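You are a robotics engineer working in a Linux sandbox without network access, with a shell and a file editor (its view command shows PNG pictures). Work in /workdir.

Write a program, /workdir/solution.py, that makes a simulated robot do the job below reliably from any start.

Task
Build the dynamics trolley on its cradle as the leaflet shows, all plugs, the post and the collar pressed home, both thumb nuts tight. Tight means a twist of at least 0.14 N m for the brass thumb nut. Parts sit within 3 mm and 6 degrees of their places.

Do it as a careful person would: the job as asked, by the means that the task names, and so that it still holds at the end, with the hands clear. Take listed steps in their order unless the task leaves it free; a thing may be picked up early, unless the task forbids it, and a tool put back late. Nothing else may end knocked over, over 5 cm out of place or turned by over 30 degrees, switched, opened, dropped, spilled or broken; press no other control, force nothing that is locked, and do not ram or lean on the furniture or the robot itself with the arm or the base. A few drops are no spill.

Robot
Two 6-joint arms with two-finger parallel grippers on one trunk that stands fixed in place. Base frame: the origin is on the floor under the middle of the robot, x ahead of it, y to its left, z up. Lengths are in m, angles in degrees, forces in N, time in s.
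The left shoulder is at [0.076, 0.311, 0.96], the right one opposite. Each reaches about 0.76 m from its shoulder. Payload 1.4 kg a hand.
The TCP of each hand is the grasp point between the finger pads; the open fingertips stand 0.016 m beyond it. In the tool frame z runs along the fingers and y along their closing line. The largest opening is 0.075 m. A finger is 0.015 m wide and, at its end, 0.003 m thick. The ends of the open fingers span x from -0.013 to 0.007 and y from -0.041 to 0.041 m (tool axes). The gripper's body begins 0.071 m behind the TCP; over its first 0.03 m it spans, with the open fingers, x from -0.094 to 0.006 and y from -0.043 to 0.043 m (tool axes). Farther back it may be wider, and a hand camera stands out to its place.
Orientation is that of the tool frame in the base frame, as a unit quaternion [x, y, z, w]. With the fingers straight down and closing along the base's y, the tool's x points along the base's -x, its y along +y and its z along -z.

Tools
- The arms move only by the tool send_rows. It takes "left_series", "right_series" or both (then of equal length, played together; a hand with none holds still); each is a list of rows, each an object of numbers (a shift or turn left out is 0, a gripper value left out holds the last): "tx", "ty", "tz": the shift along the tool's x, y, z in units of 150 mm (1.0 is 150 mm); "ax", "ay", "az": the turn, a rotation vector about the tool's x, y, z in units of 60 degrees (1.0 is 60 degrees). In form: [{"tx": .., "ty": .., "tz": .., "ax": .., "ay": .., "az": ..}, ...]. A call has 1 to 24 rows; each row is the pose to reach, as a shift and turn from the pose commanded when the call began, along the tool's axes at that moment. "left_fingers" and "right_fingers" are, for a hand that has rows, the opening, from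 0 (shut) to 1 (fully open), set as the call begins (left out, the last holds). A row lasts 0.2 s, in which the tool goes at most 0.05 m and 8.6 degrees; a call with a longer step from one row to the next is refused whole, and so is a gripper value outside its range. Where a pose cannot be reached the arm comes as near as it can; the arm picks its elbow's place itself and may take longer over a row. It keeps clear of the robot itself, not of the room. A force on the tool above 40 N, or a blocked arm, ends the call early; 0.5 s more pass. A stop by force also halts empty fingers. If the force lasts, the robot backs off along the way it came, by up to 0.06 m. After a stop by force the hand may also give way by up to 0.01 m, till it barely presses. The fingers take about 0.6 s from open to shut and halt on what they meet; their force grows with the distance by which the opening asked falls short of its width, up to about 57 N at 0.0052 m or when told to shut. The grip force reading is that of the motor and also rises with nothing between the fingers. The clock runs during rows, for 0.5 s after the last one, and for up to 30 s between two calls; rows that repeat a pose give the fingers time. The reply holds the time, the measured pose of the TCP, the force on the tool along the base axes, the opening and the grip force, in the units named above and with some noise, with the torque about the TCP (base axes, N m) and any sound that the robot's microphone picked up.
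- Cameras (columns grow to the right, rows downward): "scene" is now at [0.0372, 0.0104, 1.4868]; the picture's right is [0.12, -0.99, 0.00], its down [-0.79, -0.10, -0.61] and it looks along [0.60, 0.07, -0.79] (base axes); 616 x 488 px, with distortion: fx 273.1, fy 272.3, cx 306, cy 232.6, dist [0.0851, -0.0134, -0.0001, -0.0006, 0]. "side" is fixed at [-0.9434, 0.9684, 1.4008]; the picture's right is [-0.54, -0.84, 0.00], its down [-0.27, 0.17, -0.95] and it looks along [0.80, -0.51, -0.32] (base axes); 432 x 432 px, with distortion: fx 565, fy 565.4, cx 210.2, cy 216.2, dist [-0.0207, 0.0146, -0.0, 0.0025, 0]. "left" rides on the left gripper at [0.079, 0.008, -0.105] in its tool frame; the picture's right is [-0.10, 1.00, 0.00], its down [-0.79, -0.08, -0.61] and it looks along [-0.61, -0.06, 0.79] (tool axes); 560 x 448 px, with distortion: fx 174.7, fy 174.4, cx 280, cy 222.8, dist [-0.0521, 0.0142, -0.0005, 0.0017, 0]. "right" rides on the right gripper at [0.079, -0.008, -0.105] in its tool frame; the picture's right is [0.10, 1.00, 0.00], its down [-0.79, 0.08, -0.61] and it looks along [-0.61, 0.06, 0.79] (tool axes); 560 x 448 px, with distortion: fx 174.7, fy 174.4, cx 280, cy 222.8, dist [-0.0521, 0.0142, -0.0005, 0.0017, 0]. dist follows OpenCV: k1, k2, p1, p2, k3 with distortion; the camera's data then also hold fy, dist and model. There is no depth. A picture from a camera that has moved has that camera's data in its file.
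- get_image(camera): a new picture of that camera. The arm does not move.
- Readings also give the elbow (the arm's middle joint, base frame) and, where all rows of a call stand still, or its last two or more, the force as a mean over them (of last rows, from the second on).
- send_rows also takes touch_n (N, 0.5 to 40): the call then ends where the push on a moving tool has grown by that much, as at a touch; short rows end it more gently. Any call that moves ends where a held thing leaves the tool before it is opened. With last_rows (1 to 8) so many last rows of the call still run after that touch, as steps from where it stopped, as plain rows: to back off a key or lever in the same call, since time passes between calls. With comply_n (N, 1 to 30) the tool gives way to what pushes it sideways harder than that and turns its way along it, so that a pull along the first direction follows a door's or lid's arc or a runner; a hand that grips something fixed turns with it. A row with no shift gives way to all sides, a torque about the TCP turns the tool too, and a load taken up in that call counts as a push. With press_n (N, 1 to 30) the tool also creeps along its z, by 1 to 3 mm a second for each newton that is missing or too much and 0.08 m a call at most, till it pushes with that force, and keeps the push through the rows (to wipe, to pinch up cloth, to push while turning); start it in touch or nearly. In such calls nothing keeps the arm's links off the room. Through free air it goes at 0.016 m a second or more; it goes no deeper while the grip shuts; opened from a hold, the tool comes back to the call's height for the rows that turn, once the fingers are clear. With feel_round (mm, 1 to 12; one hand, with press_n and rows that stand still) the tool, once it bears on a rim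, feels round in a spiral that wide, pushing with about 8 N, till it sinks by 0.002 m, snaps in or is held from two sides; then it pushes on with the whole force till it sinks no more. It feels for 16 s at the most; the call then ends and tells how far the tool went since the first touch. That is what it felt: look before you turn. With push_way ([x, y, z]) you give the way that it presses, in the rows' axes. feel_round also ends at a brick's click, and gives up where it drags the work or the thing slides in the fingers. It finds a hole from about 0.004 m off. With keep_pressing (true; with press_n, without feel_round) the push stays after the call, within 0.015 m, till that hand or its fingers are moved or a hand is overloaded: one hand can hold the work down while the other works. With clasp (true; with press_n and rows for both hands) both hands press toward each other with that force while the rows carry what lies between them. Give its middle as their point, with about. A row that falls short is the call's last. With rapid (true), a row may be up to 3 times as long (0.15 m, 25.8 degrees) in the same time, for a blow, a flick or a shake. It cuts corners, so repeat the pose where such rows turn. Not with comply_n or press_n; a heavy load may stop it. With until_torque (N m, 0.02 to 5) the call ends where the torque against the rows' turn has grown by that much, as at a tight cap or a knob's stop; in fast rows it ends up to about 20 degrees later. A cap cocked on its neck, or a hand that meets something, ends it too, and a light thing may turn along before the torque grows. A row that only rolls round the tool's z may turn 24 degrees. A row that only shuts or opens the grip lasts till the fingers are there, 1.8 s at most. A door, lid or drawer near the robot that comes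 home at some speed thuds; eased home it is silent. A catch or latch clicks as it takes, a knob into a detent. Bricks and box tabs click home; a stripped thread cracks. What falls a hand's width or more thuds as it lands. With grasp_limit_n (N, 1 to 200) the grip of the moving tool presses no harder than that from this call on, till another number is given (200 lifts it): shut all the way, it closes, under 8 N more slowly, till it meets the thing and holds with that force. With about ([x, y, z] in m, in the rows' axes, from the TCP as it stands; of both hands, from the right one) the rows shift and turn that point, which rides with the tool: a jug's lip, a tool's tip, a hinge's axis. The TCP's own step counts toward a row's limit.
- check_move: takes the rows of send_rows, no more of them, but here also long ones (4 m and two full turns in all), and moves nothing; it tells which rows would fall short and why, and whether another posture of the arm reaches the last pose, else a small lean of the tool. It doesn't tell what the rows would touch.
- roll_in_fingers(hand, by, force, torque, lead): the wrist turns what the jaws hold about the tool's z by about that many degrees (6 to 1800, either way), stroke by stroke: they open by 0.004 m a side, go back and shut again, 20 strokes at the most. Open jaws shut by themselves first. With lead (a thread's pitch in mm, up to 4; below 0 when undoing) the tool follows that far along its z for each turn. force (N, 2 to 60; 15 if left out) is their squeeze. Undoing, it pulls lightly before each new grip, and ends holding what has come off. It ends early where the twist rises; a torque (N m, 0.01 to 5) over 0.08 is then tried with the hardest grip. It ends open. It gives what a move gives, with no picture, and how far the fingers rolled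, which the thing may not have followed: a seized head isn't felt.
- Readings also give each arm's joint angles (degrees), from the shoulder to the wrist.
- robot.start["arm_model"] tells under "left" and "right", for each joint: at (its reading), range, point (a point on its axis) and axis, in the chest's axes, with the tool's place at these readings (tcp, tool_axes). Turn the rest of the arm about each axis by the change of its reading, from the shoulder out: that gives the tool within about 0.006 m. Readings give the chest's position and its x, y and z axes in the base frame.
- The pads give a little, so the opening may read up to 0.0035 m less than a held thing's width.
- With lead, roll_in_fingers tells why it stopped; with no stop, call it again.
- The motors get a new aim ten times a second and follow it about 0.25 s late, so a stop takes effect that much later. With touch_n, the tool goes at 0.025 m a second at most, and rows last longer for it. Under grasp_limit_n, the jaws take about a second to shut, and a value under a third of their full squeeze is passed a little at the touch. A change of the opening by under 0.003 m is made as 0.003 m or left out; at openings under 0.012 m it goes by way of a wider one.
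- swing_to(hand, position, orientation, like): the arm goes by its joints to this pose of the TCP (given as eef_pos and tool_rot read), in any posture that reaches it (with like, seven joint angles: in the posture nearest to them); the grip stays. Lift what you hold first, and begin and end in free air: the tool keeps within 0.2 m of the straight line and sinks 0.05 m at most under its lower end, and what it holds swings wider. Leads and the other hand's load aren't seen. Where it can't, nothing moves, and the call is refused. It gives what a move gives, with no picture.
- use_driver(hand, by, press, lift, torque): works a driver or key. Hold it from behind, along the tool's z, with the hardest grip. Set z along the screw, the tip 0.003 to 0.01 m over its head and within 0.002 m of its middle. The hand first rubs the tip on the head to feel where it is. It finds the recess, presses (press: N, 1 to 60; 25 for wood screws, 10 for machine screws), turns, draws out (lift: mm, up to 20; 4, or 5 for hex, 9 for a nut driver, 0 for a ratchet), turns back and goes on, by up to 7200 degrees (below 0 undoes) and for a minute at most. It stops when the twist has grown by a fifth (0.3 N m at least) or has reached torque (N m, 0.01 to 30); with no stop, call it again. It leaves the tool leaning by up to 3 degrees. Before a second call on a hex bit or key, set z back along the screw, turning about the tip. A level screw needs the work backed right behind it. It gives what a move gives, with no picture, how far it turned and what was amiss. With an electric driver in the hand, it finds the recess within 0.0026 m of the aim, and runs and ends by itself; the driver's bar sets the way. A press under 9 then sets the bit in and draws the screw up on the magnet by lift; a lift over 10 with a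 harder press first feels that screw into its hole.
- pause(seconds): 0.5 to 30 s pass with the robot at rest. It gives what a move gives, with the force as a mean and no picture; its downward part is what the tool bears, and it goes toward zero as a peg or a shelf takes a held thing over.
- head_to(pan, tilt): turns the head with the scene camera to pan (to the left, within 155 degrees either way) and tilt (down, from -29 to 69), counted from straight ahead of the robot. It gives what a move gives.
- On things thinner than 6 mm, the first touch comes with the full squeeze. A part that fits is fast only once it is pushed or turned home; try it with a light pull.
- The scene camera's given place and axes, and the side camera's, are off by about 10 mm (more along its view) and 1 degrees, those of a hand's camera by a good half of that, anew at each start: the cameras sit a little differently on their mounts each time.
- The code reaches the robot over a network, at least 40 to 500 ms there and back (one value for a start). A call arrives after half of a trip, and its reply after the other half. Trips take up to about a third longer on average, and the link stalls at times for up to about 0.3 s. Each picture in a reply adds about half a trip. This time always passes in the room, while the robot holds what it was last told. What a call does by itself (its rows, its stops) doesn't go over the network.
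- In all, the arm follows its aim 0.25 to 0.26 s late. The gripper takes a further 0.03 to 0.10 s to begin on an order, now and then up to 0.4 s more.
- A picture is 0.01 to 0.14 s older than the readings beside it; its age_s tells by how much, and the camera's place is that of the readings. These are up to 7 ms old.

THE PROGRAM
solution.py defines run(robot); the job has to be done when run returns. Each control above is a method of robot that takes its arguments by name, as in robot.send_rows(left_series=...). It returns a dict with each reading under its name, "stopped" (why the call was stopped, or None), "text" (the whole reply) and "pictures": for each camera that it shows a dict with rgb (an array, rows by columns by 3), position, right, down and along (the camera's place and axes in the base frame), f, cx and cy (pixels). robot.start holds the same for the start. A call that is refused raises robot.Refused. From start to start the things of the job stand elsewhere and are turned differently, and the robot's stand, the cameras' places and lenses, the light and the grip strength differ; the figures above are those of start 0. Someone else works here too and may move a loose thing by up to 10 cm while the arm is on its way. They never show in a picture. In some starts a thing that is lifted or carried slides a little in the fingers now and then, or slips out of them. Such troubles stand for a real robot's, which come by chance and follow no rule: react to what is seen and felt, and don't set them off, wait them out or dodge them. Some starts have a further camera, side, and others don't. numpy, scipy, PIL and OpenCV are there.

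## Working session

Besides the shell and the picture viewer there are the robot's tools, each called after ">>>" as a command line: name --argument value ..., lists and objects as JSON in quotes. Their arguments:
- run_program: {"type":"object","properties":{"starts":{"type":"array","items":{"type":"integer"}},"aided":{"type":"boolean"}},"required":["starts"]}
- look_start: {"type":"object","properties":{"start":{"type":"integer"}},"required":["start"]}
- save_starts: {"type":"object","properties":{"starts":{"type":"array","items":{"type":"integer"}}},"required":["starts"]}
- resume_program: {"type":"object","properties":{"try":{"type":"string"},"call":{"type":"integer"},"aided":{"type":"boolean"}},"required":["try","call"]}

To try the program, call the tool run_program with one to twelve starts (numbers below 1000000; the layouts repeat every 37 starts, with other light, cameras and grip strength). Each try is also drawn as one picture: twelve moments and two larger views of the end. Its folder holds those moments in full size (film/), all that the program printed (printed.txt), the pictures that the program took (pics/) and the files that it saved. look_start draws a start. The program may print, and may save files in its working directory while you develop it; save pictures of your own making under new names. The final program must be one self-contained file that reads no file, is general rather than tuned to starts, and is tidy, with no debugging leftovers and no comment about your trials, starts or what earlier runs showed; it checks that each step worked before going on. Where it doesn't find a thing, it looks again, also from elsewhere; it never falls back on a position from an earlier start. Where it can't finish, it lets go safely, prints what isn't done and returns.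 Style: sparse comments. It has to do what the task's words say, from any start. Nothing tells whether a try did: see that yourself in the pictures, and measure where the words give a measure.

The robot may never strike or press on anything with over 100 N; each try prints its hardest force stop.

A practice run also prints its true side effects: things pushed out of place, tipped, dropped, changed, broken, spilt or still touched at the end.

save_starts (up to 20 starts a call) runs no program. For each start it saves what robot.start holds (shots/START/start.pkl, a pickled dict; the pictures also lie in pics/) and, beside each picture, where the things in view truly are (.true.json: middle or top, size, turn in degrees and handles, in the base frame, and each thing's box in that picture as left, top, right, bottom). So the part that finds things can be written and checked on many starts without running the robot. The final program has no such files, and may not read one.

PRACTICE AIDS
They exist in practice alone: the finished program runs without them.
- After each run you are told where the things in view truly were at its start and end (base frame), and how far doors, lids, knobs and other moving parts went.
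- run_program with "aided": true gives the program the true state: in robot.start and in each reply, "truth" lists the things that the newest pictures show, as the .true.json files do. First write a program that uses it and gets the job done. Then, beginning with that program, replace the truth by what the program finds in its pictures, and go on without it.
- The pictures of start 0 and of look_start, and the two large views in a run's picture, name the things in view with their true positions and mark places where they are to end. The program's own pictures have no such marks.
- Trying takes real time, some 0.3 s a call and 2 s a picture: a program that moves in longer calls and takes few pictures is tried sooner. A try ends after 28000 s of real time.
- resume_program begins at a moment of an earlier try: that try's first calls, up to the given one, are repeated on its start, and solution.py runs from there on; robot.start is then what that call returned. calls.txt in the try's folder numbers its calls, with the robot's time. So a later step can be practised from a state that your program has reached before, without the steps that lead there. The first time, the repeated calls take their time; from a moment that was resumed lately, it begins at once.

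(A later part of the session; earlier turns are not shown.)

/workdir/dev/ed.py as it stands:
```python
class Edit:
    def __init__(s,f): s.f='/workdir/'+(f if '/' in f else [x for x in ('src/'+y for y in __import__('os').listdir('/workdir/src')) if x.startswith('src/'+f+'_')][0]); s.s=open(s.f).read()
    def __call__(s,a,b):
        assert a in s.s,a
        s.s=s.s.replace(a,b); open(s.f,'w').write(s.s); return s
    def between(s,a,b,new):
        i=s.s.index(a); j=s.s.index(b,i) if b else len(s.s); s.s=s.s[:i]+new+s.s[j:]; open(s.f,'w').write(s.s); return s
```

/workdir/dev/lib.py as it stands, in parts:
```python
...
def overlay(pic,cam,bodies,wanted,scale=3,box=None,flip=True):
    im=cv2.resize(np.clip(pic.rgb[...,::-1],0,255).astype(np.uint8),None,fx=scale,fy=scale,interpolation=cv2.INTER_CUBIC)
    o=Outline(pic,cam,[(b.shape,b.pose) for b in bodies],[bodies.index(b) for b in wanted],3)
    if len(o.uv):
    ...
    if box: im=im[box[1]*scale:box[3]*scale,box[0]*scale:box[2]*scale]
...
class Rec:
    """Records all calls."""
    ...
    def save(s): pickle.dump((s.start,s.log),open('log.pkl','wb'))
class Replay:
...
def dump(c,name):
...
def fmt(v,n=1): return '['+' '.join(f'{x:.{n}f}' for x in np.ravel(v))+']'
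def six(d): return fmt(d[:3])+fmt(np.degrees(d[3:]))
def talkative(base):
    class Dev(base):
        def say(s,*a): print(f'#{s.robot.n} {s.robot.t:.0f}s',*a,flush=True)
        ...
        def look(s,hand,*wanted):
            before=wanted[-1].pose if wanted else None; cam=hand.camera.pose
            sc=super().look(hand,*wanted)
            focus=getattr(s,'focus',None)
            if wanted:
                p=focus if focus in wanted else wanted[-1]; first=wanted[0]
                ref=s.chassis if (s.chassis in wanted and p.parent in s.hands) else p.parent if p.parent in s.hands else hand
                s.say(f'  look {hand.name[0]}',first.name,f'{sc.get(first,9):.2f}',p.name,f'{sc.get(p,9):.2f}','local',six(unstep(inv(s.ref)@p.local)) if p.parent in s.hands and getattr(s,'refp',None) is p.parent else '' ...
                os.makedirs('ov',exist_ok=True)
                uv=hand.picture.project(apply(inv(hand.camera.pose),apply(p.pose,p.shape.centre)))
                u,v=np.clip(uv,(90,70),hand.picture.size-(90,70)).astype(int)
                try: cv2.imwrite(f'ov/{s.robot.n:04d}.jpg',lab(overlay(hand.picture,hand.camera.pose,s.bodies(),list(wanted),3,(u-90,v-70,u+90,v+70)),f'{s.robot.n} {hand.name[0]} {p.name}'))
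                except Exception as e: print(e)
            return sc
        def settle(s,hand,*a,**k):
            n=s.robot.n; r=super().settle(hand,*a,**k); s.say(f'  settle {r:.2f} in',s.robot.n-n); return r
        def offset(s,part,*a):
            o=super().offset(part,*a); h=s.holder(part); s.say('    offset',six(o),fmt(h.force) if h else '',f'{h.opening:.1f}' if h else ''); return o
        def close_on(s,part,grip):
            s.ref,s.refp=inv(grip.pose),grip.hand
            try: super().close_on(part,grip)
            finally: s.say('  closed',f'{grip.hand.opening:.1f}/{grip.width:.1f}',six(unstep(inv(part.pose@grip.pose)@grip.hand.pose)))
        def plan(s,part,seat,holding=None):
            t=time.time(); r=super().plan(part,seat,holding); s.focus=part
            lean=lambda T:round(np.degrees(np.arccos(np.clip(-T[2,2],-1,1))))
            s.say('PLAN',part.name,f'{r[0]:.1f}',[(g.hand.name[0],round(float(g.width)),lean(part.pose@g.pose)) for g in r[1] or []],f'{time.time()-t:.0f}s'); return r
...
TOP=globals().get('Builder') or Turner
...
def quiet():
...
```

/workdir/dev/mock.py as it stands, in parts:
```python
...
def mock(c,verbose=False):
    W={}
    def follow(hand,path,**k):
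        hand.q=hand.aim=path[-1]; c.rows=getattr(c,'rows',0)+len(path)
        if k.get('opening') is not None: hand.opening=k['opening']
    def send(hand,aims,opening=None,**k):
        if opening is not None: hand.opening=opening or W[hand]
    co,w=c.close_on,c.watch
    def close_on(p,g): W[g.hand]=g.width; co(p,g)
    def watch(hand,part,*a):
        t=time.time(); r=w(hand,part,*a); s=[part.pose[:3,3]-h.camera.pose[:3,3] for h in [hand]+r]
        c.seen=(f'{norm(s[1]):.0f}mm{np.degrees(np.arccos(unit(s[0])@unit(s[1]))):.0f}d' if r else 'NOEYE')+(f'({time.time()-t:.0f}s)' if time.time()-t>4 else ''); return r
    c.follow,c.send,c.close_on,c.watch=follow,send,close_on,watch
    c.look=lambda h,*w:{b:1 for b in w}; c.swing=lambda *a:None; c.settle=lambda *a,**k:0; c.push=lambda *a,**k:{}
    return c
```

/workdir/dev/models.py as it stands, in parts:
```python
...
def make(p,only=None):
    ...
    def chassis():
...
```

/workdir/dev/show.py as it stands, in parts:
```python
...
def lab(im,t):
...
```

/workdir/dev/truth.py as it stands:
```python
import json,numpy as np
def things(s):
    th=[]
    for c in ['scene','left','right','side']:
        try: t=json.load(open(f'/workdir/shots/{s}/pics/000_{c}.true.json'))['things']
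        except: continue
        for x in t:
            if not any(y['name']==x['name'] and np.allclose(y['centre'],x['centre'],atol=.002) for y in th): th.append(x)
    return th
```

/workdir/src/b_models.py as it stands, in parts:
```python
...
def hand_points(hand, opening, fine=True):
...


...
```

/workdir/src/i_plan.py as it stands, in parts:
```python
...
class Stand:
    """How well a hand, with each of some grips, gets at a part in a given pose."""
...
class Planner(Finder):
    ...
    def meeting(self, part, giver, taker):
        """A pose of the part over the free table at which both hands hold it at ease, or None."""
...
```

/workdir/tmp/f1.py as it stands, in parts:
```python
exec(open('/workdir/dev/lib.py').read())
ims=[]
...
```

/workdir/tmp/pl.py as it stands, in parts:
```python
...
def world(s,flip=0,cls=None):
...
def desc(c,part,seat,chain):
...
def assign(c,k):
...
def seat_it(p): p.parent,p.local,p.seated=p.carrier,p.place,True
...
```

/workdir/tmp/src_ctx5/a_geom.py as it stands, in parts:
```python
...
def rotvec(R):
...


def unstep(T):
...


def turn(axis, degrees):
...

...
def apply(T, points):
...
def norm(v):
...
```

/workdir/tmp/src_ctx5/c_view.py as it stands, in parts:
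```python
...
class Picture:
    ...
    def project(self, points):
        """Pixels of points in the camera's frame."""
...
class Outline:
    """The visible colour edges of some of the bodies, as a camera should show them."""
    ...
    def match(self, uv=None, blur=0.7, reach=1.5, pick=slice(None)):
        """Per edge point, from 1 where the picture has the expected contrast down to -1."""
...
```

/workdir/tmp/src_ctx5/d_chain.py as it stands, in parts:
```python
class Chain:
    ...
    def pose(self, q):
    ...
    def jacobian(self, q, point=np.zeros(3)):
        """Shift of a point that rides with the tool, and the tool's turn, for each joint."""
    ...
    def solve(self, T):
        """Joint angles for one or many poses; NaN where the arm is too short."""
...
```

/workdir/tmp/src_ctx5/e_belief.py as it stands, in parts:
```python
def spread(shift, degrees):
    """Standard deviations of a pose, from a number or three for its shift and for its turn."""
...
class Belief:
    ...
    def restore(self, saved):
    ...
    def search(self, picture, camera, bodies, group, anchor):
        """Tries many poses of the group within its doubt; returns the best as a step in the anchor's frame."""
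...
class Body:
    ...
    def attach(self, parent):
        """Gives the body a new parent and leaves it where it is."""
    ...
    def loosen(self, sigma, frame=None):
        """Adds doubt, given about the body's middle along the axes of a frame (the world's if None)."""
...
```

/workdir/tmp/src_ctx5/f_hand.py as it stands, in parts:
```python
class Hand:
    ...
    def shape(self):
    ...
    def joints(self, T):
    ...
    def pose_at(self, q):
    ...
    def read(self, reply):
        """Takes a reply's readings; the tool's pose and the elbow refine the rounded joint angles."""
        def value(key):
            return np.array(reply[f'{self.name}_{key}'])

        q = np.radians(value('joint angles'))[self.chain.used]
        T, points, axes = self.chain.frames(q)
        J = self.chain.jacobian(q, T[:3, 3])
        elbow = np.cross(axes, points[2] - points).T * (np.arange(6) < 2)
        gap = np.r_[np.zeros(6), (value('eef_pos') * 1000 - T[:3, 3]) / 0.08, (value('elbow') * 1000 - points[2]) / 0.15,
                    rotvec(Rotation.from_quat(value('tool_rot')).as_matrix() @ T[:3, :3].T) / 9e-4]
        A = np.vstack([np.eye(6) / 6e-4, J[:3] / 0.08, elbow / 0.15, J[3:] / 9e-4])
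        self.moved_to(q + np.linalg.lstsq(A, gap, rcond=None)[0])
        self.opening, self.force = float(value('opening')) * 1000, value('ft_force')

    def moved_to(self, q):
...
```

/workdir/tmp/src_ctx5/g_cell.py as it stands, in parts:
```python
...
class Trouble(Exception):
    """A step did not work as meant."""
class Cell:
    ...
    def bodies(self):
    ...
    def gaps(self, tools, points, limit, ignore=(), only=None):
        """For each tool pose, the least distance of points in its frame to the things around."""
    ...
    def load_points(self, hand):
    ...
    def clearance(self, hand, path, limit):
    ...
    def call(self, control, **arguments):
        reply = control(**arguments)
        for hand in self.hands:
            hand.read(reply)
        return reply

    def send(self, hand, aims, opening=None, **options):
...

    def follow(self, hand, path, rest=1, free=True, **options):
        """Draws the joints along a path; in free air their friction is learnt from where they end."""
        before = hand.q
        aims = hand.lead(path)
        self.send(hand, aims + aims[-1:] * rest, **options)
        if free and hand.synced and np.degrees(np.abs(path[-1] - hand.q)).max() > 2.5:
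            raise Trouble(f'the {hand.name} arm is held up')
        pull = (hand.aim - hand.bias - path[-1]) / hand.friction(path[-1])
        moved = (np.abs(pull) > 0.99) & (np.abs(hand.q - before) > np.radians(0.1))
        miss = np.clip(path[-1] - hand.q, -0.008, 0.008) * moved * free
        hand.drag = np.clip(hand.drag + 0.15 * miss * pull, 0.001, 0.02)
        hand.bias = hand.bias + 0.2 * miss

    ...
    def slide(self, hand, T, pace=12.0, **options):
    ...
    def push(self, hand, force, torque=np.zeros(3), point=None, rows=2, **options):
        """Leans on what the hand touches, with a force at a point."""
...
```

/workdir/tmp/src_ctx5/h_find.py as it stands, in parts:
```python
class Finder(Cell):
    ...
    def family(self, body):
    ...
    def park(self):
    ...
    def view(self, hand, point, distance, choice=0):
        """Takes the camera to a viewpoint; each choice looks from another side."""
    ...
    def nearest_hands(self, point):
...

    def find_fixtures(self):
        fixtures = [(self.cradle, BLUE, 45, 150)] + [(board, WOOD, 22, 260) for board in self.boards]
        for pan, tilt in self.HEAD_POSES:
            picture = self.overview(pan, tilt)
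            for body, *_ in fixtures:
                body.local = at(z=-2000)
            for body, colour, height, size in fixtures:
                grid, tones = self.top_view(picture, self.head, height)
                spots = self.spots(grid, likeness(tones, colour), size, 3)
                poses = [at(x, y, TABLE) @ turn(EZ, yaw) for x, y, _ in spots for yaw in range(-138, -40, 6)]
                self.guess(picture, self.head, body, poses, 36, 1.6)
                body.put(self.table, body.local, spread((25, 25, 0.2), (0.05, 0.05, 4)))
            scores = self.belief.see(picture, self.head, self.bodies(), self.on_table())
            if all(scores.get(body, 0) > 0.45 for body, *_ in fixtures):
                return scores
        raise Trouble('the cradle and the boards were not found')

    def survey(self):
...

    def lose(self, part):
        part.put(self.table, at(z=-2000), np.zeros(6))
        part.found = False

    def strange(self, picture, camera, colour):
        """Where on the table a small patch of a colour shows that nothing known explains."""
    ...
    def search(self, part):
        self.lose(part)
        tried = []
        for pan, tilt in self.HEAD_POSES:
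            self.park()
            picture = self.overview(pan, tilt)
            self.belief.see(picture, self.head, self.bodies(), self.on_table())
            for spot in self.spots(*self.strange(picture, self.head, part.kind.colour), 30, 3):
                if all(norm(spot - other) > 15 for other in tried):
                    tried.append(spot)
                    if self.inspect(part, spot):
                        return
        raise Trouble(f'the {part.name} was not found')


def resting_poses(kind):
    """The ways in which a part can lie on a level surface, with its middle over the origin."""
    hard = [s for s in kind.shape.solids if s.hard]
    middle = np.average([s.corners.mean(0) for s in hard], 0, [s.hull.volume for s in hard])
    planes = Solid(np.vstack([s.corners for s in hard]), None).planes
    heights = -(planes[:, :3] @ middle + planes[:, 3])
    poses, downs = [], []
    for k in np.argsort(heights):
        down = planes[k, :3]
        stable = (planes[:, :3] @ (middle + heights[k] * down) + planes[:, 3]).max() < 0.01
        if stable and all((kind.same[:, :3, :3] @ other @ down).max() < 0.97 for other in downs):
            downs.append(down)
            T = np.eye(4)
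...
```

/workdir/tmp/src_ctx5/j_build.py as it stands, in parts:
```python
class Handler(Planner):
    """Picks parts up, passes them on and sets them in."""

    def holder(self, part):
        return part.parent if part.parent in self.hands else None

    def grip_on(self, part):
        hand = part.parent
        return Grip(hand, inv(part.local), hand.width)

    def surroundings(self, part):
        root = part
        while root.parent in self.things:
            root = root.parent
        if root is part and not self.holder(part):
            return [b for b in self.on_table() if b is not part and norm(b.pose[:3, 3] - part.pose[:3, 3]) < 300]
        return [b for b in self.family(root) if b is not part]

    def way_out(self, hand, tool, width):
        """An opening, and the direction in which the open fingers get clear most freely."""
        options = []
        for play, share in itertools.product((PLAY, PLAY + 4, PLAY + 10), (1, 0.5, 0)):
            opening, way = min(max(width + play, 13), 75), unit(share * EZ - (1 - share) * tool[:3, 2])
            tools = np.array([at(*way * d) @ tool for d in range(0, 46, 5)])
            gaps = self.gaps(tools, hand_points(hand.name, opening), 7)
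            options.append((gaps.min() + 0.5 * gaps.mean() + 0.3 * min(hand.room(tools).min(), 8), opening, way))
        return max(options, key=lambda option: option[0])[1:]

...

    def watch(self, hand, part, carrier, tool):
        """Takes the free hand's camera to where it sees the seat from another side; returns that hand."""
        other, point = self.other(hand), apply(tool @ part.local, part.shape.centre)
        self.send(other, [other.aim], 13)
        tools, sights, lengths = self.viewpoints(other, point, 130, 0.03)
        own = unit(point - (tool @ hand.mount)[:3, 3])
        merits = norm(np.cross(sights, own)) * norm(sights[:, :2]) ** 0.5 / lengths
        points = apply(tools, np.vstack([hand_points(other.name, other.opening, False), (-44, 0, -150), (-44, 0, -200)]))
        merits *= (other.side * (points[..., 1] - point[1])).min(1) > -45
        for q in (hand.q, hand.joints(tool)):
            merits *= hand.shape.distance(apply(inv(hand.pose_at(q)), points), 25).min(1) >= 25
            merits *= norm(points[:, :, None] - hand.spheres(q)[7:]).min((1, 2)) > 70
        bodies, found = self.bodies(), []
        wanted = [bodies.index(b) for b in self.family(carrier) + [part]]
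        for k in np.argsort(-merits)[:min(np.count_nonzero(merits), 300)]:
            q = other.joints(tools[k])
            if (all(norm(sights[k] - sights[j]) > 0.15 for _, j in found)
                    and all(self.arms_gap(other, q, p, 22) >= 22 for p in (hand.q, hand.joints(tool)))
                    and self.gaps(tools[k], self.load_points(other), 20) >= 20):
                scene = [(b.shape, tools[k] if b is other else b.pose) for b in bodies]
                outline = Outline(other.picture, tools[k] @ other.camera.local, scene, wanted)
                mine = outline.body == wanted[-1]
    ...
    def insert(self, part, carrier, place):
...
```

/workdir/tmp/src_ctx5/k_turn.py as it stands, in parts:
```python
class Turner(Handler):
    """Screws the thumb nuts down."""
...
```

```bash
cd /workdir && cat > tmp/reach.py <<'E'
import sys; sys.path.insert(0,'/workdir/tmp')
from pl import *
c=world(0); h=c.hands[1]; ch=h.chain
print(np.degrees(ch.limits).round()); print(ch.points.round(1)); print(ch.tool.round(2))
def room(T):
    q=ch.solve(T); return np.nan_to_num(np.degrees(np.minimum(q-ch.limits[:,0],ch.limits[:,1]-q).min(-1)),nan=-99),q
xs=np.arange(400,760,2.)
for z in (804,873,900):
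  for y in (-380,-300,-200,-100,0,100,200):
    best=[]
    for lean in range(-100,101,10):
        m=0
        for flip in (1,-1):
            ahead=np.array([0,np.sin(np.radians(lean)),-np.cos(np.radians(lean))]); cl=flip*EX
            T=np.tile(np.eye(4),(len(xs),1,1)); T[:,:3,:3]=np.c_[np.cross(cl,ahead),cl,ahead]; T[:,:3,3]=np.c_[xs,np.full(len(xs),y),np.full(len(xs),z)]
            r,q=room(T); ok=(r>2)&(np.degrees(q[:,2])>12)
            if ok.any(): m=max(m,xs[ok].max())
        best.append(int(m))
    print(z,y,best)
for s in range(37):
    c=world(s); card=[p for p in c.parts if p.name=='card'][0]; print(s,c.cradle.pose[:2,3].round(),card.pose[:2,3].round(),round(np.degrees(np.arctan2(card.pose[1,0],card.pose[0,0]))),end=' | ')
E
python3 tmp/reach.py
```

```text
[[-148.  173.]
 [ -88.  118.]
 [   2.  175.]
 [ -88.   88.]
 [   2.  178.]
 [-118.  118.]]
[[  60.  -300.   919.1]
 [  80.  -300.   960. ]
 [  79.9 -300.  1224. ]
 [ 324.9 -300.  1284. ]
 [ 398.9 -300.  1323.5]
 [ 434.2 -300.  1284.1]]
[[   0.     -0.      1.    565.29]
 [   0.      1.      0.   -299.98]
 [  -1.      0.      0.   1240.1 ]
 [   0.      0.      0.      1.  ]]
804 -380 [0, 0, 458, 560, 582, 588, 590, 590, 590, 590, 588, 582, 572, 558, 536, 468, 402, 0, 0, 0, 0]
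804 -300 [0, 0, 0, 440, 506, 558, 574, 582, 586, 588, 586, 588, 586, 582, 574, 558, 506, 440, 0, 0, 0]
804 -200 [0, 0, 0, 0, 0, 444, 490, 550, 566, 578, 586, 590, 592, 592, 592, 592, 588, 576, 500, 0, 0]
804 -100 [0, 0, 0, 0, 0, 0, 0, 432, 476, 548, 564, 578, 588, 594, 598, 600, 606, 612, 624, 540, 0]
804 0 [0, 0, 0, 0, 0, 0, 0, 0, 0, 422, 462, 544, 564, 578, 590, 598, 602, 618, 636, 642, 604]
804 100 [0, 0, 0, 0, 0, 0, 0, 0, 0, 0, 0, 402, 448, 486, 520, 548, 572, 592, 608, 610, 586]
804 200 [0, 0, 0, 0, 0, 0, 0, 0, 0, 0, 0, 0, 0, 0, 440, 480, 514, 538, 554, 556, 538]
873 -380 [0, 0, 424, 532, 564, 572, 576, 576, 576, 572, 566, 558, 544, 524, 488, 418, 0, 0, 0, 0, 0]
873 -300 [0, 0, 0, 0, 476, 524, 546, 558, 564, 566, 566, 566, 564, 558, 546, 524, 476, 0, 0, 0, 0]
873 -200 [0, 0, 0, 0, 0, 0, 448, 510, 536, 552, 564, 572, 578, 580, 580, 578, 574, 558, 478, 0, 0]
873 -100 [0, 0, 0, 0, 0, 0, 0, 0, 434, 518, 542, 562, 574, 584, 592, 598, 602, 606, 620, 540, 0]
873 0 [0, 0, 0, 0, 0, 0, 0, 0, 0, 0, 434, 472, 550, 568, 582, 596, 592, 612, 636, 652, 624]
873 100 [0, 0, 0, 0, 0, 0, 0, 0, 0, 0, 0, 0, 426, 466, 502, 534, 564, 590, 612, 620, 606]
873 200 [0, 0, 0, 0, 0, 0, 0, 0, 0, 0, 0, 0, 0, 0, 420, 466, 506, 536, 560, 568, 558]
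900 -380 [0, 0, 0, 518, 550, 562, 566, 566, 564, 560, 552, 540, 524, 500, 446, 0, 0, 0, 0, 0, 0]
900 -300 [0, 0, 0, 0, 450, 500, 526, 540, 548, 550, 552, 550, 548, 540, 526, 500, 450, 0, 0, 0, 0]
900 -200 [0, 0, 0, 0, 0, 0, 418, 484, 516, 536, 550, 560, 566, 572, 572, 572, 566, 546, 460, 0, 0]
900 -100 [0, 0, 0, 0, 0, 0, 0, 0, 406, 498, 528, 550, 566, 578, 586, 594, 598, 604, 618, 540, 0]
900 0 [0, 0, 0, 0, 0, 0, 0, 0, 0, 0, 414, 458, 542, 560, 578, 592, 586, 608, 634, 654, 630]
900 100 [0, 0, 0, 0, 0, 0, 0, 0, 0, 0, 0, 0, 412, 456, 494, 526, 558, 586, 610, 622, 612]
900 200 [0, 0, 0, 0, 0, 0, 0, 0, 0, 0, 0, 0, 0, 0, 408, 458, 498, 532, 558, 570, 564]
0 [538. 101.] [ 578. -221.] -93 | 1 [438. -52.] [ 521. -354.] -86 | 2 [589.  50.] [ 628. -262.] -94 | 3 [488. 100.] [ 569. -212.] -84 | 4 [438. -51.] [ 505. -362.] -84 | 5 [ 538. -100.] [ 617. -404.] -89 | 6 [538.  50.] [ 608. -265.] -90 | 7 [439.  48.] [ 490. -274.] -93 | 8 [488.  50.] [ 542. -252.] -79 | 9 [588.   0.] [ 648. -294.] -83 | 10 [488.  49.] [ 526. -260.] -89 | 11 [589.  49.] [ 654. -268.] -93 | 12 [488.  50.] [ 551. -255.] -87 | 13 [ 488. -100.] [ 532. -409.] -87 | 14 [588.  50.] [ 682. -252.] -82 | 15 [588. -50.] [ 652. -372.] -90 | 16 [589.   0.] [ 668. -304.] -84 | 17 [538.  96.] [ 584. -203.] -86 | 18 [488. -52.] [ 560. -363.] -91 | 19 [488.  -3.] [ 541. -318.] -91 | 20 [538.  49.] [ 622. -269.] -88 | 21 [588. -50.] [ 680. -375.] -93 | 22 [438.  48.] [ 536. -261.] -88 | 23 [437.  99.] [ 525. -213.] -91 | 24 [439. -50.] [ 534. -347.] -84 | 25 [488.  50.] [ 527. -251.] -82 | 26 [439.  -1.] [ 482. -295.] -84 | 27 [438. -52.] [ 497. -358.] -88 | 28 [489. -53.] [ 580. -358.] -89 | 29 [538. -50.] [ 630. -351.] -86 | 30 [588. 101.] [ 639. -195.] -81 | 31 [538.  98.] [ 637. -209.] -89 | 32 [537. -51.] [ 567. -369.]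 -88 | 33 [589. -51.] [ 643. -365.] -89 | 34 [538. 100.] [ 588. -195.] -87 | 35 [588.  -1.] [ 631. -300.] -86 | 36 [488.   0.] [ 544. -325.] -94 | 
```

```bash
cd /workdir && cat > tmp/e.py <<'E'
from ed import Edit
g=Edit('g')
g('''        reply = control(**arguments)
''','''        try:
            reply = control(**arguments)
        except self.robot.Refused as refusal:
            raise Trouble(f'a move was refused: {refusal}') from None
''')
g('''    def follow(self, hand''','''    def relax(self, hand, opening=None, **options):
        """Takes the load off the joints where they stand, and works the fingers."""
        self.send(hand, [hand.q + hand.bias] * 2, opening, **options)

    def follow(self, hand''')
j=Edit('j')
j.between('    def close_on(','    def watch(','''    def let_go(self, hand):
        hand.held = None
        opening, way = self.way_out(hand, hand.pose, max(hand.width, hand.opening - PLAY))
        self.relax(hand, opening)
        self.slide(hand, at(*way * 40) @ hand.pose, 8)

    def back_off(self, hand):
        """Leaves a part to the other hand."""
        hand.held = None
        self.relax(hand, max(hand.width + PLAY, hand.opening, 13))
        self.slide(hand, hand.pose @ at(z=-55), 8)

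    def shut(self, hand, part, width, squeeze):
        self.relax(hand, 0, grasp_limit_n=squeeze)
        hand.width = width
        if hand.opening > width + 1:
            self.relax(hand)
        if not self.grips_something(hand) or hand.opening > width + 2:
            raise Trouble(f'the {hand.name} fingers missed the {part.name}')

    @staticmethod
    def grips_something(hand):
        return hand.opening > hand.width - 4.5

    def close_on(self, part, grip):
        hand, tool = grip.hand, part.pose @ grip.pose
        self.slide(hand, tool, 7, free=False)
        if self.settle(hand, tool, apply(tool, (0, 0, 12)), spread((0.9, 0.9, 0.8), 1.5), 5) > 4:
            raise Trouble(f'the {hand.name} fingers do not get to the {part.name}')
        self.shut(hand, part, grip.width, part.kind.squeeze)
        hand.held = part

    def approach(self, part, grip):
        """Brings the open fingers close to a part that stands still, and makes sure that it is there."""
        hand = grip.hand
        opening, way = self.way_out(hand, part.pose @ grip.pose, grip.width)
        self.travel(hand, at(*way * 45) @ part.pose @ grip.pose, opening)
        first = self.look(hand, *self.surroundings(part), part).get(part, 0)
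        if first >= part.kind.shows:
            self.slide(hand, at(*way * 16) @ part.pose @ grip.pose)
        if min(first, self.look(hand, *self.surroundings(part), part).get(part, 1)) < part.kind.shows:
            raise Trouble(f'the {part.name} is not where it was')

    def grasp(self, part, grip):
        self.approach(part, grip)
        self.close_on(part, grip)
        part.loosen(spread((0.4, 0.4, 0.1), (0.3, 0.3, 1)))
        self.look(grip.hand, *self.surroundings(part), part)
        part.attach(grip.hand)
        part.loosen(spread(0.25, 0.7))

    def lift(self, part, height):
        hand = self.holder(part)
        self.slide(hand, at(z=height) @ hand.pose, 6, free=False)
        self.check_hold(part)

    def check_hold(self, part, *others):
        """Looks at a held part, and follows it if it has slid in the fingers."""
        hand = self.holder(part)
        if not self.grips_something(hand):
            raise Trouble(f'the {part.name} slipped out')
        self.look(hand, *others)
        before, sight = self.belief.save(), (hand.picture, hand.camera, self.bodies(), [part])
        score = self.belief.fit(*sight).get(part, 1)
        for reach in (2, 5) if score < 0.7 else ():
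            best = self.belief.save()
            self.belief.restore(before)
            part.loosen(spread((reach, 0.3, reach), (1, 3 * reach, 1)), hand.pose)
            slid = self.belief.fit(*sight).get(part, 0)
            if slid > max(score + 0.15, 0.4):
                score = slid
            else:
                self.belief.restore(best)
        if score < part.kind.shows:
            raise Trouble(f'the {part.name} does not show in the fingers')

    def hand_over(self, part, grip):
        giver, taker = self.holder(part), grip.hand
        pose = self.meeting(part, self.grip_on(part), grip)
        if pose is None:
            raise Trouble(f'the hands cannot meet at the {part.name}')
        self.travel(giver, pose @ inv(part.local))
        self.check_hold(part)
        self.travel(taker, part.pose @ grip.pose @ at(z=-45), max(grip.width + PLAY, 13))
        self.look(taker, part)
        self.slide(taker, part.pose @ grip.pose @ at(z=-22))
        self.check_hold(part)
        self.look(taker, part)
        self.close_on(part, grip)
        part.loosen(spread(0.3, 1))
        self.look(giver, part)
        self.look(taker, part)
        part.attach(taker)
        self.back_off(giver)
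        part.loosen(spread(0.3, 1))
        self.check_hold(part)
        self.look(giver, part)

    def set_down(self, part):
        """Lays a held part on a free spot of the table."""
        hand, kind = self.holder(part), part.kind
        spots = np.array([(x, y, TABLE) for x in range(220, 480, 30) for y in range(-240, 241, 30)], float)
        free = self.gaps(np.eye(4), spots[:, None] + 12 * EZ, 150, [self.table]) - kind.shape.radius
        spots = spots[np.argsort(-np.minimum(free, 40) - 0.03 * hand.side * spots[:, 1])[:8]]
        rests = [rest @ same for rest in resting_poses(kind) for same in kind.same]
        hanging = turn(EY, 180) @ part.local
        rests.append(at(*-apply(hanging, kind.shape.centre) * (1, 1, 0)) @ hanging)
        points, options = np.vstack([self.load_points(hand), hand_points(hand.name, hand.opening + PLAY)]), []
        for rest in rests:
            tool = rest @ inv(part.local)
            tool = at(z=0.5 - apply(tool, points)[:, 2].min()) @ tool
            drop = apply(tool @ part.local, kind.shape.corners)[:, 2].min()
            tools = np.array([at(*spot) @ turn(EZ, yaw) @ tool for spot in spots for yaw in range(0, 360, 20)])
            room = np.minimum(hand.room(tools), hand.room(at(z=40) @ tools))
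            costs = 0.3 * drop + tool[2, 2] + 3 * (rest is rests[-1]) - 0.03 * np.minimum(room, 25)
            options += [(cost, T) for cost, T in zip(costs[room > 6], tools[room > 6])]
        for _, tool in sorted(options, key=lambda option: option[0])[:300]:
            if self.gaps(tool, points, 12, [self.table]) >= 12:
                self.travel(hand, at(z=35) @ tool)
                self.slide(hand, tool, 5, free=False)
                part.attach(self.table)
                return self.let_go(hand)
        raise Trouble(f'there is no room to lay the {part.name} down')


class Fitter(Handler):
    """Sets held parts into their seats."""

''')
j('''    """Picks parts up, passes them on and sets them in."""''','''    """Picks parts up, passes them on and lays them down."""''')
j('def watch(self, hand, part, carrier, tool):','def watch(self, hand, part, tool):')
j('self.family(carrier) + [part]]','self.family(part.carrier) + [part]]')
j.between('    def offset(',None,'''    def offset(self, part):
        """The part's shift off its seat along the world's axes, and its angle to it."""
        seats = part.carrier.pose @ part.place @ part.kind.same
        seat = seats[np.argmax((seats[:, :3, :3] * part.pose[:3, :3]).sum((1, 2)))]
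        turned = rotvec(seat[:3, :3].T @ part.pose[:3, :3])
        return part.pose[:3, 3] - seat[:3, 3], np.degrees(norm(turned[:2] if part.kind.round else turned))

    def height(self, part):
        return self.offset(part)[0][2]

    def is_started(self, part):
        shift, degrees = self.offset(part)
        return norm(shift[:2]) < 2 and degrees < 5 and shift[2] < part.travel - 3

    def study(self, eyes, part):
        for eye in eyes:
            if eye is self.holder(part):
                self.check_hold(part, *self.family(self.cradle))
            else:
                self.look(eye, *self.family(self.cradle), part)

    def insert(self, part):
        """Carries a held part to its seat and lowers it in; returns the hands that have it in view."""
        hand, grip = self.holder(part), self.grip_on(part)
        stand = Stand(self, hand, part, part.carrier.pose @ part.place, grip.pose[None], np.array([grip.width]), part.travel + 10, 1)
        cost, tool = stand.best(0)
        if cost == np.inf:
            raise Trouble(f'the {part.name} cannot be set in with this grip')
        part.place = inv(part.carrier.pose) @ tool @ part.local
        self.travel(hand, at(z=part.travel + 14) @ tool)
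        eyes = [hand] + self.watch(hand, part, tool)
        for aside in ((0, 0), (0, 0), (1, 0), (-1, 0), (0, 1), (0, -1)):
            if self.enter(part, eyes, aside):
                return eyes
        raise Trouble(f'the {part.name} does not go in')

    def enter(self, part, eyes, aside):
        """Lines the part up over its seat and lowers it; returns whether it found its way in."""
        hand, travel = self.holder(part), part.travel

        def above(height, aside=aside):
            return at(*aside, height) @ part.carrier.pose @ part.place @ inv(part.local)

        shoulder = np.eye(6)[1] / hand.jacobian((part.carrier.pose @ part.place)[:3, 3])[2, 1]
        self.study(eyes, part)
        self.slide(hand, hand.pose_at(hand.joints(above(travel)) + 4 * shoulder), 5)
        self.study(eyes, part)
        ready = hand.pose_at(hand.joints(above(travel)) + 3.5 * shoulder)
        self.settle(hand, ready, (ready @ part.local)[:3, 3], spread((0.45, 0.45, 1.3), 1.0))
        self.follow(hand, [hand.q + shoulder * (travel - 2.5 - self.height(part)) * share for share in (0.5, 1)], free=False)
        self.slide(hand, above(max(self.height(part) - 7, -1)), 3, free=False)
        if self.height(part) > travel - 3:
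            self.push(hand, -(6 if part.kind.pressed else 3) * EZ, point=part.pose[:3, 3])
        if self.height(part) > travel - 3:
            part.loosen(spread(0.3, 0.7))
            return False
        self.slide(hand, above(-1, (0, 0)), 5, free=False)
        return True

    def press(self, part):
        """Pushes the held part down, ever harder if it has to snap home; returns whether it snapped."""
        hand, point = self.holder(part), part.pose[:3, 3]
        for force in (6, 12, 18, 24, 29) if part.kind.pressed else (3,):
            snapped = 'snap' in self.push(hand, -force * EZ, point=point).get('heard', '')
            if snapped:
                break
        for force in (1, 0):
            self.push(hand, -force * EZ, point=point)
        return snapped

    def finish(self, part, eyes):
        """Presses the part home, lets it go and sees whether it sits right."""
        hand = self.holder(part)
        snapped = self.press(part)
        part.attach(part.carrier)
        self.let_go(hand)
        self.chassis.loosen(spread((0.3, 0.3, 0.05), (0.05, 0.05, 0.2)))
        part.loosen(spread((0.7, 0.7, 1.5), 1.5))
        score = max(self.look(eye, *self.family(self.cradle)).get(part, 0) for eye in eyes)
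        for eye in eyes[1:]:
            self.travel(eye, eye.home)
        shift, degrees = self.offset(part)
        if score < part.kind.shows or norm(shift) > 3 or degrees > 6 or (part.kind.pressed and not snapped):
            raise Trouble(f'the {part.name} is not home')
        part.put(part.carrier, part.place, spread(0.4, 0.5))
        part.seated = True
''')
open('/workdir/src/k_turn.py','w').write('''class Turner(Fitter):
    """Screws the thumb nuts down."""

    THREAD, FULL_TURN, NOTCH = 5.8, 2150, 15
    # With this squeeze the pads slip at about 0.27 N m: well over what is asked, and too little to strip the thread.
    SQUEEZE, TIGHT = 42, 0.15

    def strokes(self, nut, seat):
        """A hand, and its grips in the seat's frame along the longest clockwise stroke that it can make."""
        poses, widths, costs, _ = nut.kind.grips
        chosen = np.flatnonzero((poses[:, 2, 2] < -0.3) & (costs < costs.min() + 1))
        best, count = (-np.inf, None, None), len(nut.kind.same)
        for hand in self.hands:
            stand = Stand(self, hand, nut, seat, poses[chosen], widths[chosen] + 4, 6, 1)
            for n, i in enumerate(chosen):
                ring = np.tile(stand.costs[n], 2)
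                for first, length in itertools.product(range(count), range(4, 12)):
                    merit = length - 1.5 * ring[first:first + length].max() - 2 * costs[i]
                    if merit > best[0]:
                        tools = stand.tools[n, (first + np.arange(length)[::-1]) % count]
                        gap = self.gaps(tools, hand_points(hand.name, widths[i] + PLAY + 4), 5, [nut]).min()
                        steady = np.abs(np.diff(hand.joints(tools), axis=0)).max() < 1
                        if steady and gap > 2.5 and merit + 0.5 * (gap - 5) > best[0]:
                            best = merit + 0.5 * (gap - 5), hand, inv(seat) @ tools
        if best[1] is None:
            raise Trouble('no hand can turn the nut')
        return best[1:]

    def nut_place(self, nut, turned):
        return at(z=-self.THREAD * min(turned / self.FULL_TURN, 1)) @ nut.place

    def arc(self, hand, nut, grips, advance):
        """Joint angles along a stroke, which follows the thread and bears down a little."""
        places = [self.nut_place(nut, nut.turned + advance * k) for k in range(len(grips))]
        return list(hand.joints(at(z=-0.5) @ nut.carrier.pose @ np.array(places) @ grips))

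    def twists(self, hand, nut, path):
        """Makes a stroke notch by notch and yields the clockwise twist that the joints give at each."""
        for before, q in zip(path, path[1:]):
            self.follow(hand, list(np.linspace(before, q, 4)[1:]), free=False)
            yield (hand.torque + np.cross(hand.pose[:3, 3] - nut.pose[:3, 3], hand.force) / 1000)[2]

    def tighten(self, nut):
        hand, grips = self.strokes(nut, nut.carrier.pose @ self.nut_place(nut, np.inf))
        width, sweep = nut.kind.grips[1][0], self.NOTCH * (len(grips) - 1)
        self.approach(nut, Grip(hand, grips[0], width + 4))
        self.slide(hand, nut.pose @ grips[0], 7, opening=width + PLAY + 4)

        def rewind():
            self.relax(hand, width + PLAY + 4)
            self.follow(hand, self.arc(hand, nut, grips, 0)[-2::-1])

        def take_hold():
            nut.local = self.nut_place(nut, nut.turned)
            tool = nut.pose @ grips[0]
            self.settle(hand, tool, apply(tool, (0, 0, 12)), spread(1.3, 2), 3)
            self.shut(hand, nut, width, self.SQUEEZE)

        while nut.turned + sweep < self.FULL_TURN:
            take_hold()
            self.follow(hand, self.arc(hand, nut, grips, self.NOTCH)[1:], free=False)
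            nut.turned += sweep
            rewind()
        # Strokes with open fingers tell how much of the twist is the joints' own friction.
        idle = []
        for _ in range(2):
            idle.append(list(self.twists(hand, nut, self.arc(hand, nut, grips, 0))))
            rewind()
        wanted = self.TIGHT + min(0.4 * np.std(np.subtract(*idle)), 0.05)
        felt, limit, end = [], nut.turned + sweep + 450, np.inf
        while nut.turned < min(end, limit):
            take_hold()
            for twist, friction in zip(self.twists(hand, nut, self.arc(hand, nut, grips, self.NOTCH)), np.mean(idle, 0)):
                nut.turned += self.NOTCH
                felt.append(twist - friction)
                if end == np.inf and len(felt) >= 3 and np.mean(felt[-3:]) > wanted:
                    end = max(nut.turned + self.NOTCH, self.FULL_TURN + 75)
                if nut.turned >= end:
                    break
            else:
                rewind()
        self.let_go(hand)
        nut.put(nut.carrier, self.nut_place(nut, np.inf), spread((0.3, 0.3, 2.5), 0.5))
        self.look(hand, *self.family(self.cradle))
        left = self.height(nut) + self.THREAD
        if end == np.inf or left > 2.5:
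            nut.turned = self.FULL_TURN * np.clip(1 - left / self.THREAD, 0, 0.9)
            raise Trouble('the nut is not tight')
        nut.put(nut.carrier, self.nut_place(nut, np.inf), spread(0.3, 0.5))
''')
open('/workdir/src/l_run.py','w').write('''class Builder(Turner):
    """Works through the leaflet and deals with what goes wrong."""

    ATTEMPTS = 6

    def __init__(self, robot):
        super().__init__(robot)
        self.todo = list(STEPS)

    def bring(self, part, whim):
        """Takes a part from wherever it is to its seat."""
        if self.holder(part):
            _, grips = self.plan(part, self.grip_on(part), whim)
            if grips is None:
                self.set_down(part)
                self.refind(part)
        if not self.holder(part):
            _, grips = self.plan(part, None, whim)
            if grips is None:
                raise Trouble(f'no grip brings the {part.name} to its place')
            started = self.is_started(part)
            self.grasp(part, grips[0])
            if started:
                return self.finish(part, [grips[0].hand])
            self.lift(part, 32)
        for grip in grips[1:]:
            self.hand_over(part, grip)
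        self.finish(part, self.insert(part))

    def withdraw(self):
        """Gets both hands into free air, whatever they were doing."""
        for hand in self.hands:
            self.relax(hand)
            if hand.held and hand.held.parent is hand and not self.grips_something(hand):
                self.lose(hand.held, hand.pose[:3, 3])
            if hand.held and hand.held.parent is not hand:
                hand.held = None
        for hand in sorted(self.hands, key=lambda hand: hand.held is not None):
            other = self.other(hand)
            if not hand.held and other.held and norm(hand.pose[:3, 3] - other.pose[:3, 3]) < 150:
                self.back_off(hand)
            elif self.clearance(hand, [hand.q], 10)[0] < 10:
                if hand.held:
                    self.slide(hand, at(z=hand.held.travel + 10) @ hand.pose, 6, free=False)
                else:
                    self.let_go(hand)

    def mount(self, name, carrier, place, travel):
        part = min((p for p in self.parts if p.name == name and not p.seated), key=lambda p: not p.found)
        part.carrier, part.place, part.travel = next(b for b in self.things if b.name == carrier), place, travel
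        part.turned = 0
        for attempt in range(self.ATTEMPTS):
            try:
                if attempt:
                    self.withdraw()
                if (attempt or not part.found) and not self.holder(part) and not part.seated:
                    self.refind(part)
                if not part.seated:
                    self.bring(part, 0.5 * attempt)
                if name == 'nut':
                    self.tighten(part)
                return
            except Trouble as trouble:
                print(f'The {name}, attempt {attempt + 1}: {trouble}.')
        raise Trouble(f'the {name} could not be fitted')

    def build(self):
        self.survey()
        while self.todo:
            self.mount(*self.todo[0])
            del self.todo[0]
        self.park()

    def give_up(self):
        """Lays down what is held and takes the hands away, as far as that can be done."""
        steps = [self.withdraw] + [functools.partial(self.set_down, p) for p in self.parts if self.holder(p)] + [self.park]
        for action in steps:
            try:
                action()
            except Trouble as trouble:
                print(f'While clearing away: {trouble}.')


def run(robot):
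    builder = Builder(robot)
    try:
        builder.build()
    except Trouble as trouble:
        builder.give_up()
        print(f'Stopped: {trouble}. Not done:', ', '.join(name for name, *_ in builder.todo) or 'parking the hands')
    else:
        print('The trolley is built.')
''')
f=Edit('f')
f("""        self.opening, self.force = float(value('opening')) * 1000, value('ft_force')
""","""        self.opening, self.force, self.torque = float(value('opening')) * 1000, value('ft_force'), value('ft_torque')
""")
h=Edit('h')
h('''    def lose(self, part):
        part.put(self.table, at(z=-2000), np.zeros(6))
        part.found = False
''','''    def lose(self, part, near=None):
        """Takes a part out of the known scene; near is where to look for it first."""
        if part.found:
            part.near = part.pose[:3, 3] if near is None else near
        part.put(self.table, at(z=-2000), np.zeros(6))
        part.found = False
''')
h('''            for spot in self.spots(*self.strange(picture, self.head, part.kind.colour), 30, 3):
''','''            grid, like = self.strange(picture, self.head, part.kind.colour)
            like *= 0.5 + 0.5 * np.exp(-(norm((grid - part.near)[..., :2]) / 200) ** 4)
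            for spot in self.spots(grid, like, 30, 3):
''')
h('''        raise Trouble(f'the {part.name} was not found')
''','''        raise Trouble(f'the {part.name} was not found')

    def refind(self, part):
        """Looks from two sides whether a part is about where it should be, and searches for it if not."""
        if part.found:
            part.loosen(spread((3, 3, 2), 5))
            point = apply(part.pose, part.shape.centre)
            hand, scores = self.nearest_hands(point)[0], []
            for choice in range(2):
                if self.view(hand, point, 170, choice):
                    scores.append(self.look(hand, *self.surroundings(part), part).get(part, 0))
            if scores and min(scores) > part.kind.shows + 0.15:
                return
        self.search(part)
''')
j=Edit('j')
s=j.s[j.s.index('    def surroundings('):j.s.index('    def way_out(')]
j(s,'')
h('    def find_fixtures(',s.replace('not self.holder(part)','part.parent not in self.hands')+'    def find_fixtures(')
l=Edit('dev/lib.py')
l.between("        def offset(s","        def close_on",'''        def offset(s,part):
            o=super().offset(part); h=s.holder(part); t=' '.join(['    offset',fmt(o[0]),f'{o[1]:.1f}',fmt(h.force) if h else '',f'{h.opening:.1f}' if h else ''])
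            if t!=getattr(s,'_last','') and norm(o[0])<80: s.say(t)
            s._last=t; return o
        def check_hold(s,part,*o):
            before=part.local.copy()
            try: super().check_hold(part,*o)
            finally:
                hand=part.parent; ol=Outline(hand.picture,hand.camera.pose,[(b.shape,b.pose) for b in s.bodies()],[s.bodies().index(part)])
                s.say('  hold',hand.name[0],part.name,f'{ol.match().mean() if len(ol.uv) else 9:.2f} n{len(ol.uv)}','moved',six(unstep(inv(before)@part.local)),f'{hand.opening:.1f}'); s.picture(hand,part,[*o,part])
        def picture(s,hand,p,wanted):
            os.makedirs('ov',exist_ok=True)
            uv=hand.picture.project(apply(inv(hand.camera.pose),apply(p.pose,p.shape.centre)))
            u,v=np.clip(uv,(90,70),hand.picture.size-(90,70)).astype(int)
            try: cv2.imwrite(f'ov/{s.robot.n:04d}.jpg',lab(overlay(hand.picture,hand.camera.pose,s.bodies(),list(wanted),3,(u-90,v-70,u+90,v+70)),f'{s.robot.n} {hand.name[0]} {p.name}'))
            except Exception as e: print(e)
        def twists(s,*a):
            out=[]
            try:
                for t in super().twists(*a): out.append(t); yield t
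            finally: s.say('  twists',fmt(out,2),a[1].turned,f'{a[0].opening:.1f}')
        def strokes(s,*a):
            h,g=super().strokes(*a); s.say('STROKES',h.name,len(g),round(np.degrees(np.arccos(-g[0,2,2])))); return h,g
''')
l.between("                os.makedirs('ov',exist_ok=True)\n                uv=hand.picture","            return sc","                s.picture(hand,p,wanted)\n")
l("def plan(s,part,seat,holding=None):","def plan(s,part,*a):")
l("super().plan(part,seat,holding)","super().plan(part,*a)")
E
PYTHONPATH=dev python3 tmp/e.py && cat > tmp/all.py <<'E'
import sys; sys.path.insert(0,'/workdir/dev')
from mock import *
for s in map(int,sys.argv[2:]):
    c=mock(world(s,int(sys.argv[1]),Builder)); out=[]; t=time.time(); pl=c.plan
    def plan(part,*a):
        r=pl(part,*a); c.d=desc(c,part,part.carrier.pose@part.place,r[1]); return r
    c.plan=plan
    for k in range(17):
        c.seen=''; p=assign(c,k); name=p.name; p.turned=0
        try:
            c.bring(p,0); out.append(f'{name[:4]}:{c.d} {c.seen}')
            if name=='nut':
                h,g=c.strokes(p,p.carrier.pose@c.nut_place(p,np.inf)); out[-1]+=f' {h.name[0]}{len(g)}@{np.degrees(np.arccos(-g[0,2,2])):.0f}'
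                c.approach(p,Grip(h,g[0],25)); c.slide(h,p.pose@g[0]); c.follow(h,c.arc(h,p,g,15)); c.let_go(h); p.local=c.nut_place(p,np.inf)
        except Trouble as e:
            out.append(f'{name[:4]}:{c.d} !!{e}@'+'<'.join(f.name+str(f.lineno) for f in traceback.extract_tb(e.__traceback__)[2:4]))
            seat_it(p)
            for h in c.hands: h.held=None; h.q=h.home
    print(s,c.cradle.pose[:2,3].round(-1).astype(int),' | '.join(out),round(time.time()-t),flush=True)
E
sed -i 's/c.push=lambda \*a,\*\*k:{}/c.push=lambda *a,**k:{"heard":"snap"}; c.check_hold=lambda *a:None/' dev/mock.py; (python3 tmp/all.py 0 7 > tmp/o1 2>&1 & python3 tmp/all.py 0 0 > tmp/o2 2>&1; wait); cat tmp/o1 tmp/o2
```

```text
7 [440  50] whee:5L5 146mm103d | whee:0L0 174mm86d(5s) | ball:0Lx0 150mm65d | keep:40RxLy10 121mm110d | keep:50RzLy0 184mm91d | tow :40Ry40 127mm139d | buff:0Ry0 139mm98d | deck:0Ly0 262mm92d | nut:0L0 185mm66d(4s) l11@0 | nut:0R0 124mm44d l11@10 | post:20R20 151mm104d | bras:20R20 113mm114d | bras:20R20 114mm112d | red :20R20 141mm119d | clip:40Rx40 127mm67d | coll:20R20 119mm103d | card:30Ry30 129mm96d 71
0 [540 100] whee:0L15 121mm110d | whee:0L0 179mm90d | ball:10Lx10 183mm65d | keep:40Lx50 121mm75d | keep:30LxRzLy0 184mm103d | tow :50RyLy40 116mm73d | buff:30Ry30 153mm83d | deck:20Lx20 183mm51d | nut:20L20 124mm67d l11@10 | nut:30L30 130mm93d l10@40 | post:40R40 130mm94d | bras:30L30 165mm86d | bras:40R40 138mm85d | red :40R40 136mm84d | clip:50Lx50 153mm69d | coll:40L40 126mm109d | card:30RyLy40 130mm93d 86
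```

```bash
cd /workdir && cat > tmp/e.py <<'E'
from ed import Edit
k=Edit('k')
k("widths[i] + PLAY + 4), 5, [nut]).min()","widths[i] + PLAY + 4), 6.5, [nut]).min()")
k("""                        if steady and gap > 2.5 and merit + 0.5 * (gap - 5) > best[0]:
                            best = merit + 0.5 * (gap - 5), hand, inv(seat) @ tools
""","""                        merit -= 0.7 * (6.5 - gap)
                        if steady and gap > 2.5 and merit > best[0]:
                            best = merit, hand, inv(seat) @ tools
""")
k("""            nut.local = self.nut_place(nut, nut.turned)
            tool""","""            nut.local = self.nut_place(nut, nut.turned)
            if nut.turned % 500 < sweep:
                self.look(hand, *self.surroundings(nut))
            tool""")
E
PYTHONPATH=dev python3 tmp/e.py
cat > solution.py <<'E'
import sys; sys.path.insert(0,'/workdir/dev')
from lib import *
Dev=talkative(TOP)
def run(robot):
    r=Rec(robot); c=Dev(r)
    with quiet():
        try:
            c.survey(); dump(c,f's{r.n}.pkl')
            card=[p for p in c.parts if p.name=='card'][0]; h=c.hands[1]; c.focus=card
            x=card.pose[0,3]; c.say(x)
            best=None
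            def tool(ahead,cl,tip):
                T=np.eye(4); T[:3,:3]=np.c_[np.cross(cl,ahead),cl,ahead]; T[:3,3]=np.array(tip)-16*ahead; return T
            if x<670:
                a=np.radians(40); ahead=np.array([0,np.sin(a),-np.cos(a)])
                G=max((tool(ahead,s*EX,(32.6,3,45)) for s in BOTH),key=lambda T:h.room(card.pose@T)); w=24.8
                card.kind.squeeze=200 if x<640 else 6
            else:
                for deg in range(10,45,2):
                    a=np.radians(deg); ahead=np.array([0,np.sin(a),-np.cos(a)]); cl=np.array([0,np.cos(a),np.sin(a)])
                    G=max((tool(ahead,s*cl,(-32.6,2,48)) for s in BOTH),key=lambda T:h.room(at(z=25)@card.pose@T)); w=4
                    if h.room(at(z=25)@card.pose@G)>2: break
                card.kind.squeeze=10; c.say(deg)
            c.say(h.room(card.pose@G))
            g=Grip(h,G,w+(5 if w<5 else 0))
            c.approach(card,g)
            t=card.pose@G
            c.slide(h,t,7,free=False); c.settle(h,t,apply(t,(0,0,12)),spread(.9,1.5),5)
            c.relax(h,0,grasp_limit_n=card.kind.squeeze); c.say(h.opening,r.log[-1][3]['right_grasp_force']); c.relax(h); c.say(h.opening,r.log[-1][3]['right_grasp_force'])
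            h.width=2 if w<5 else w; h.held=card
            c.look(h,*c.surroundings(card),card); card.attach(h); c.say([t for t in r.truth if 'card' in t['name'] and 'clip' not in t['name']])
            c.slide(h,at(z=25)@h.pose,6,free=False)
            try: c.check_hold(card)
            except Trouble as e: print(e)
            c.say([t for t in r.truth if 'card' in t['name'] and 'clip' not in t['name']]); dump(c,f's{r.n}.pkl')
            if w>5:
                c.slide(h,at(z=-24)@h.pose,6,free=False); card.attach(c.table); c.let_go(h)
        except Exception: traceback.print_exc(file=sys.stdout); dump(c,f'x{r.n}.pkl')
    r.save()
E
```

```text
(no output)
```

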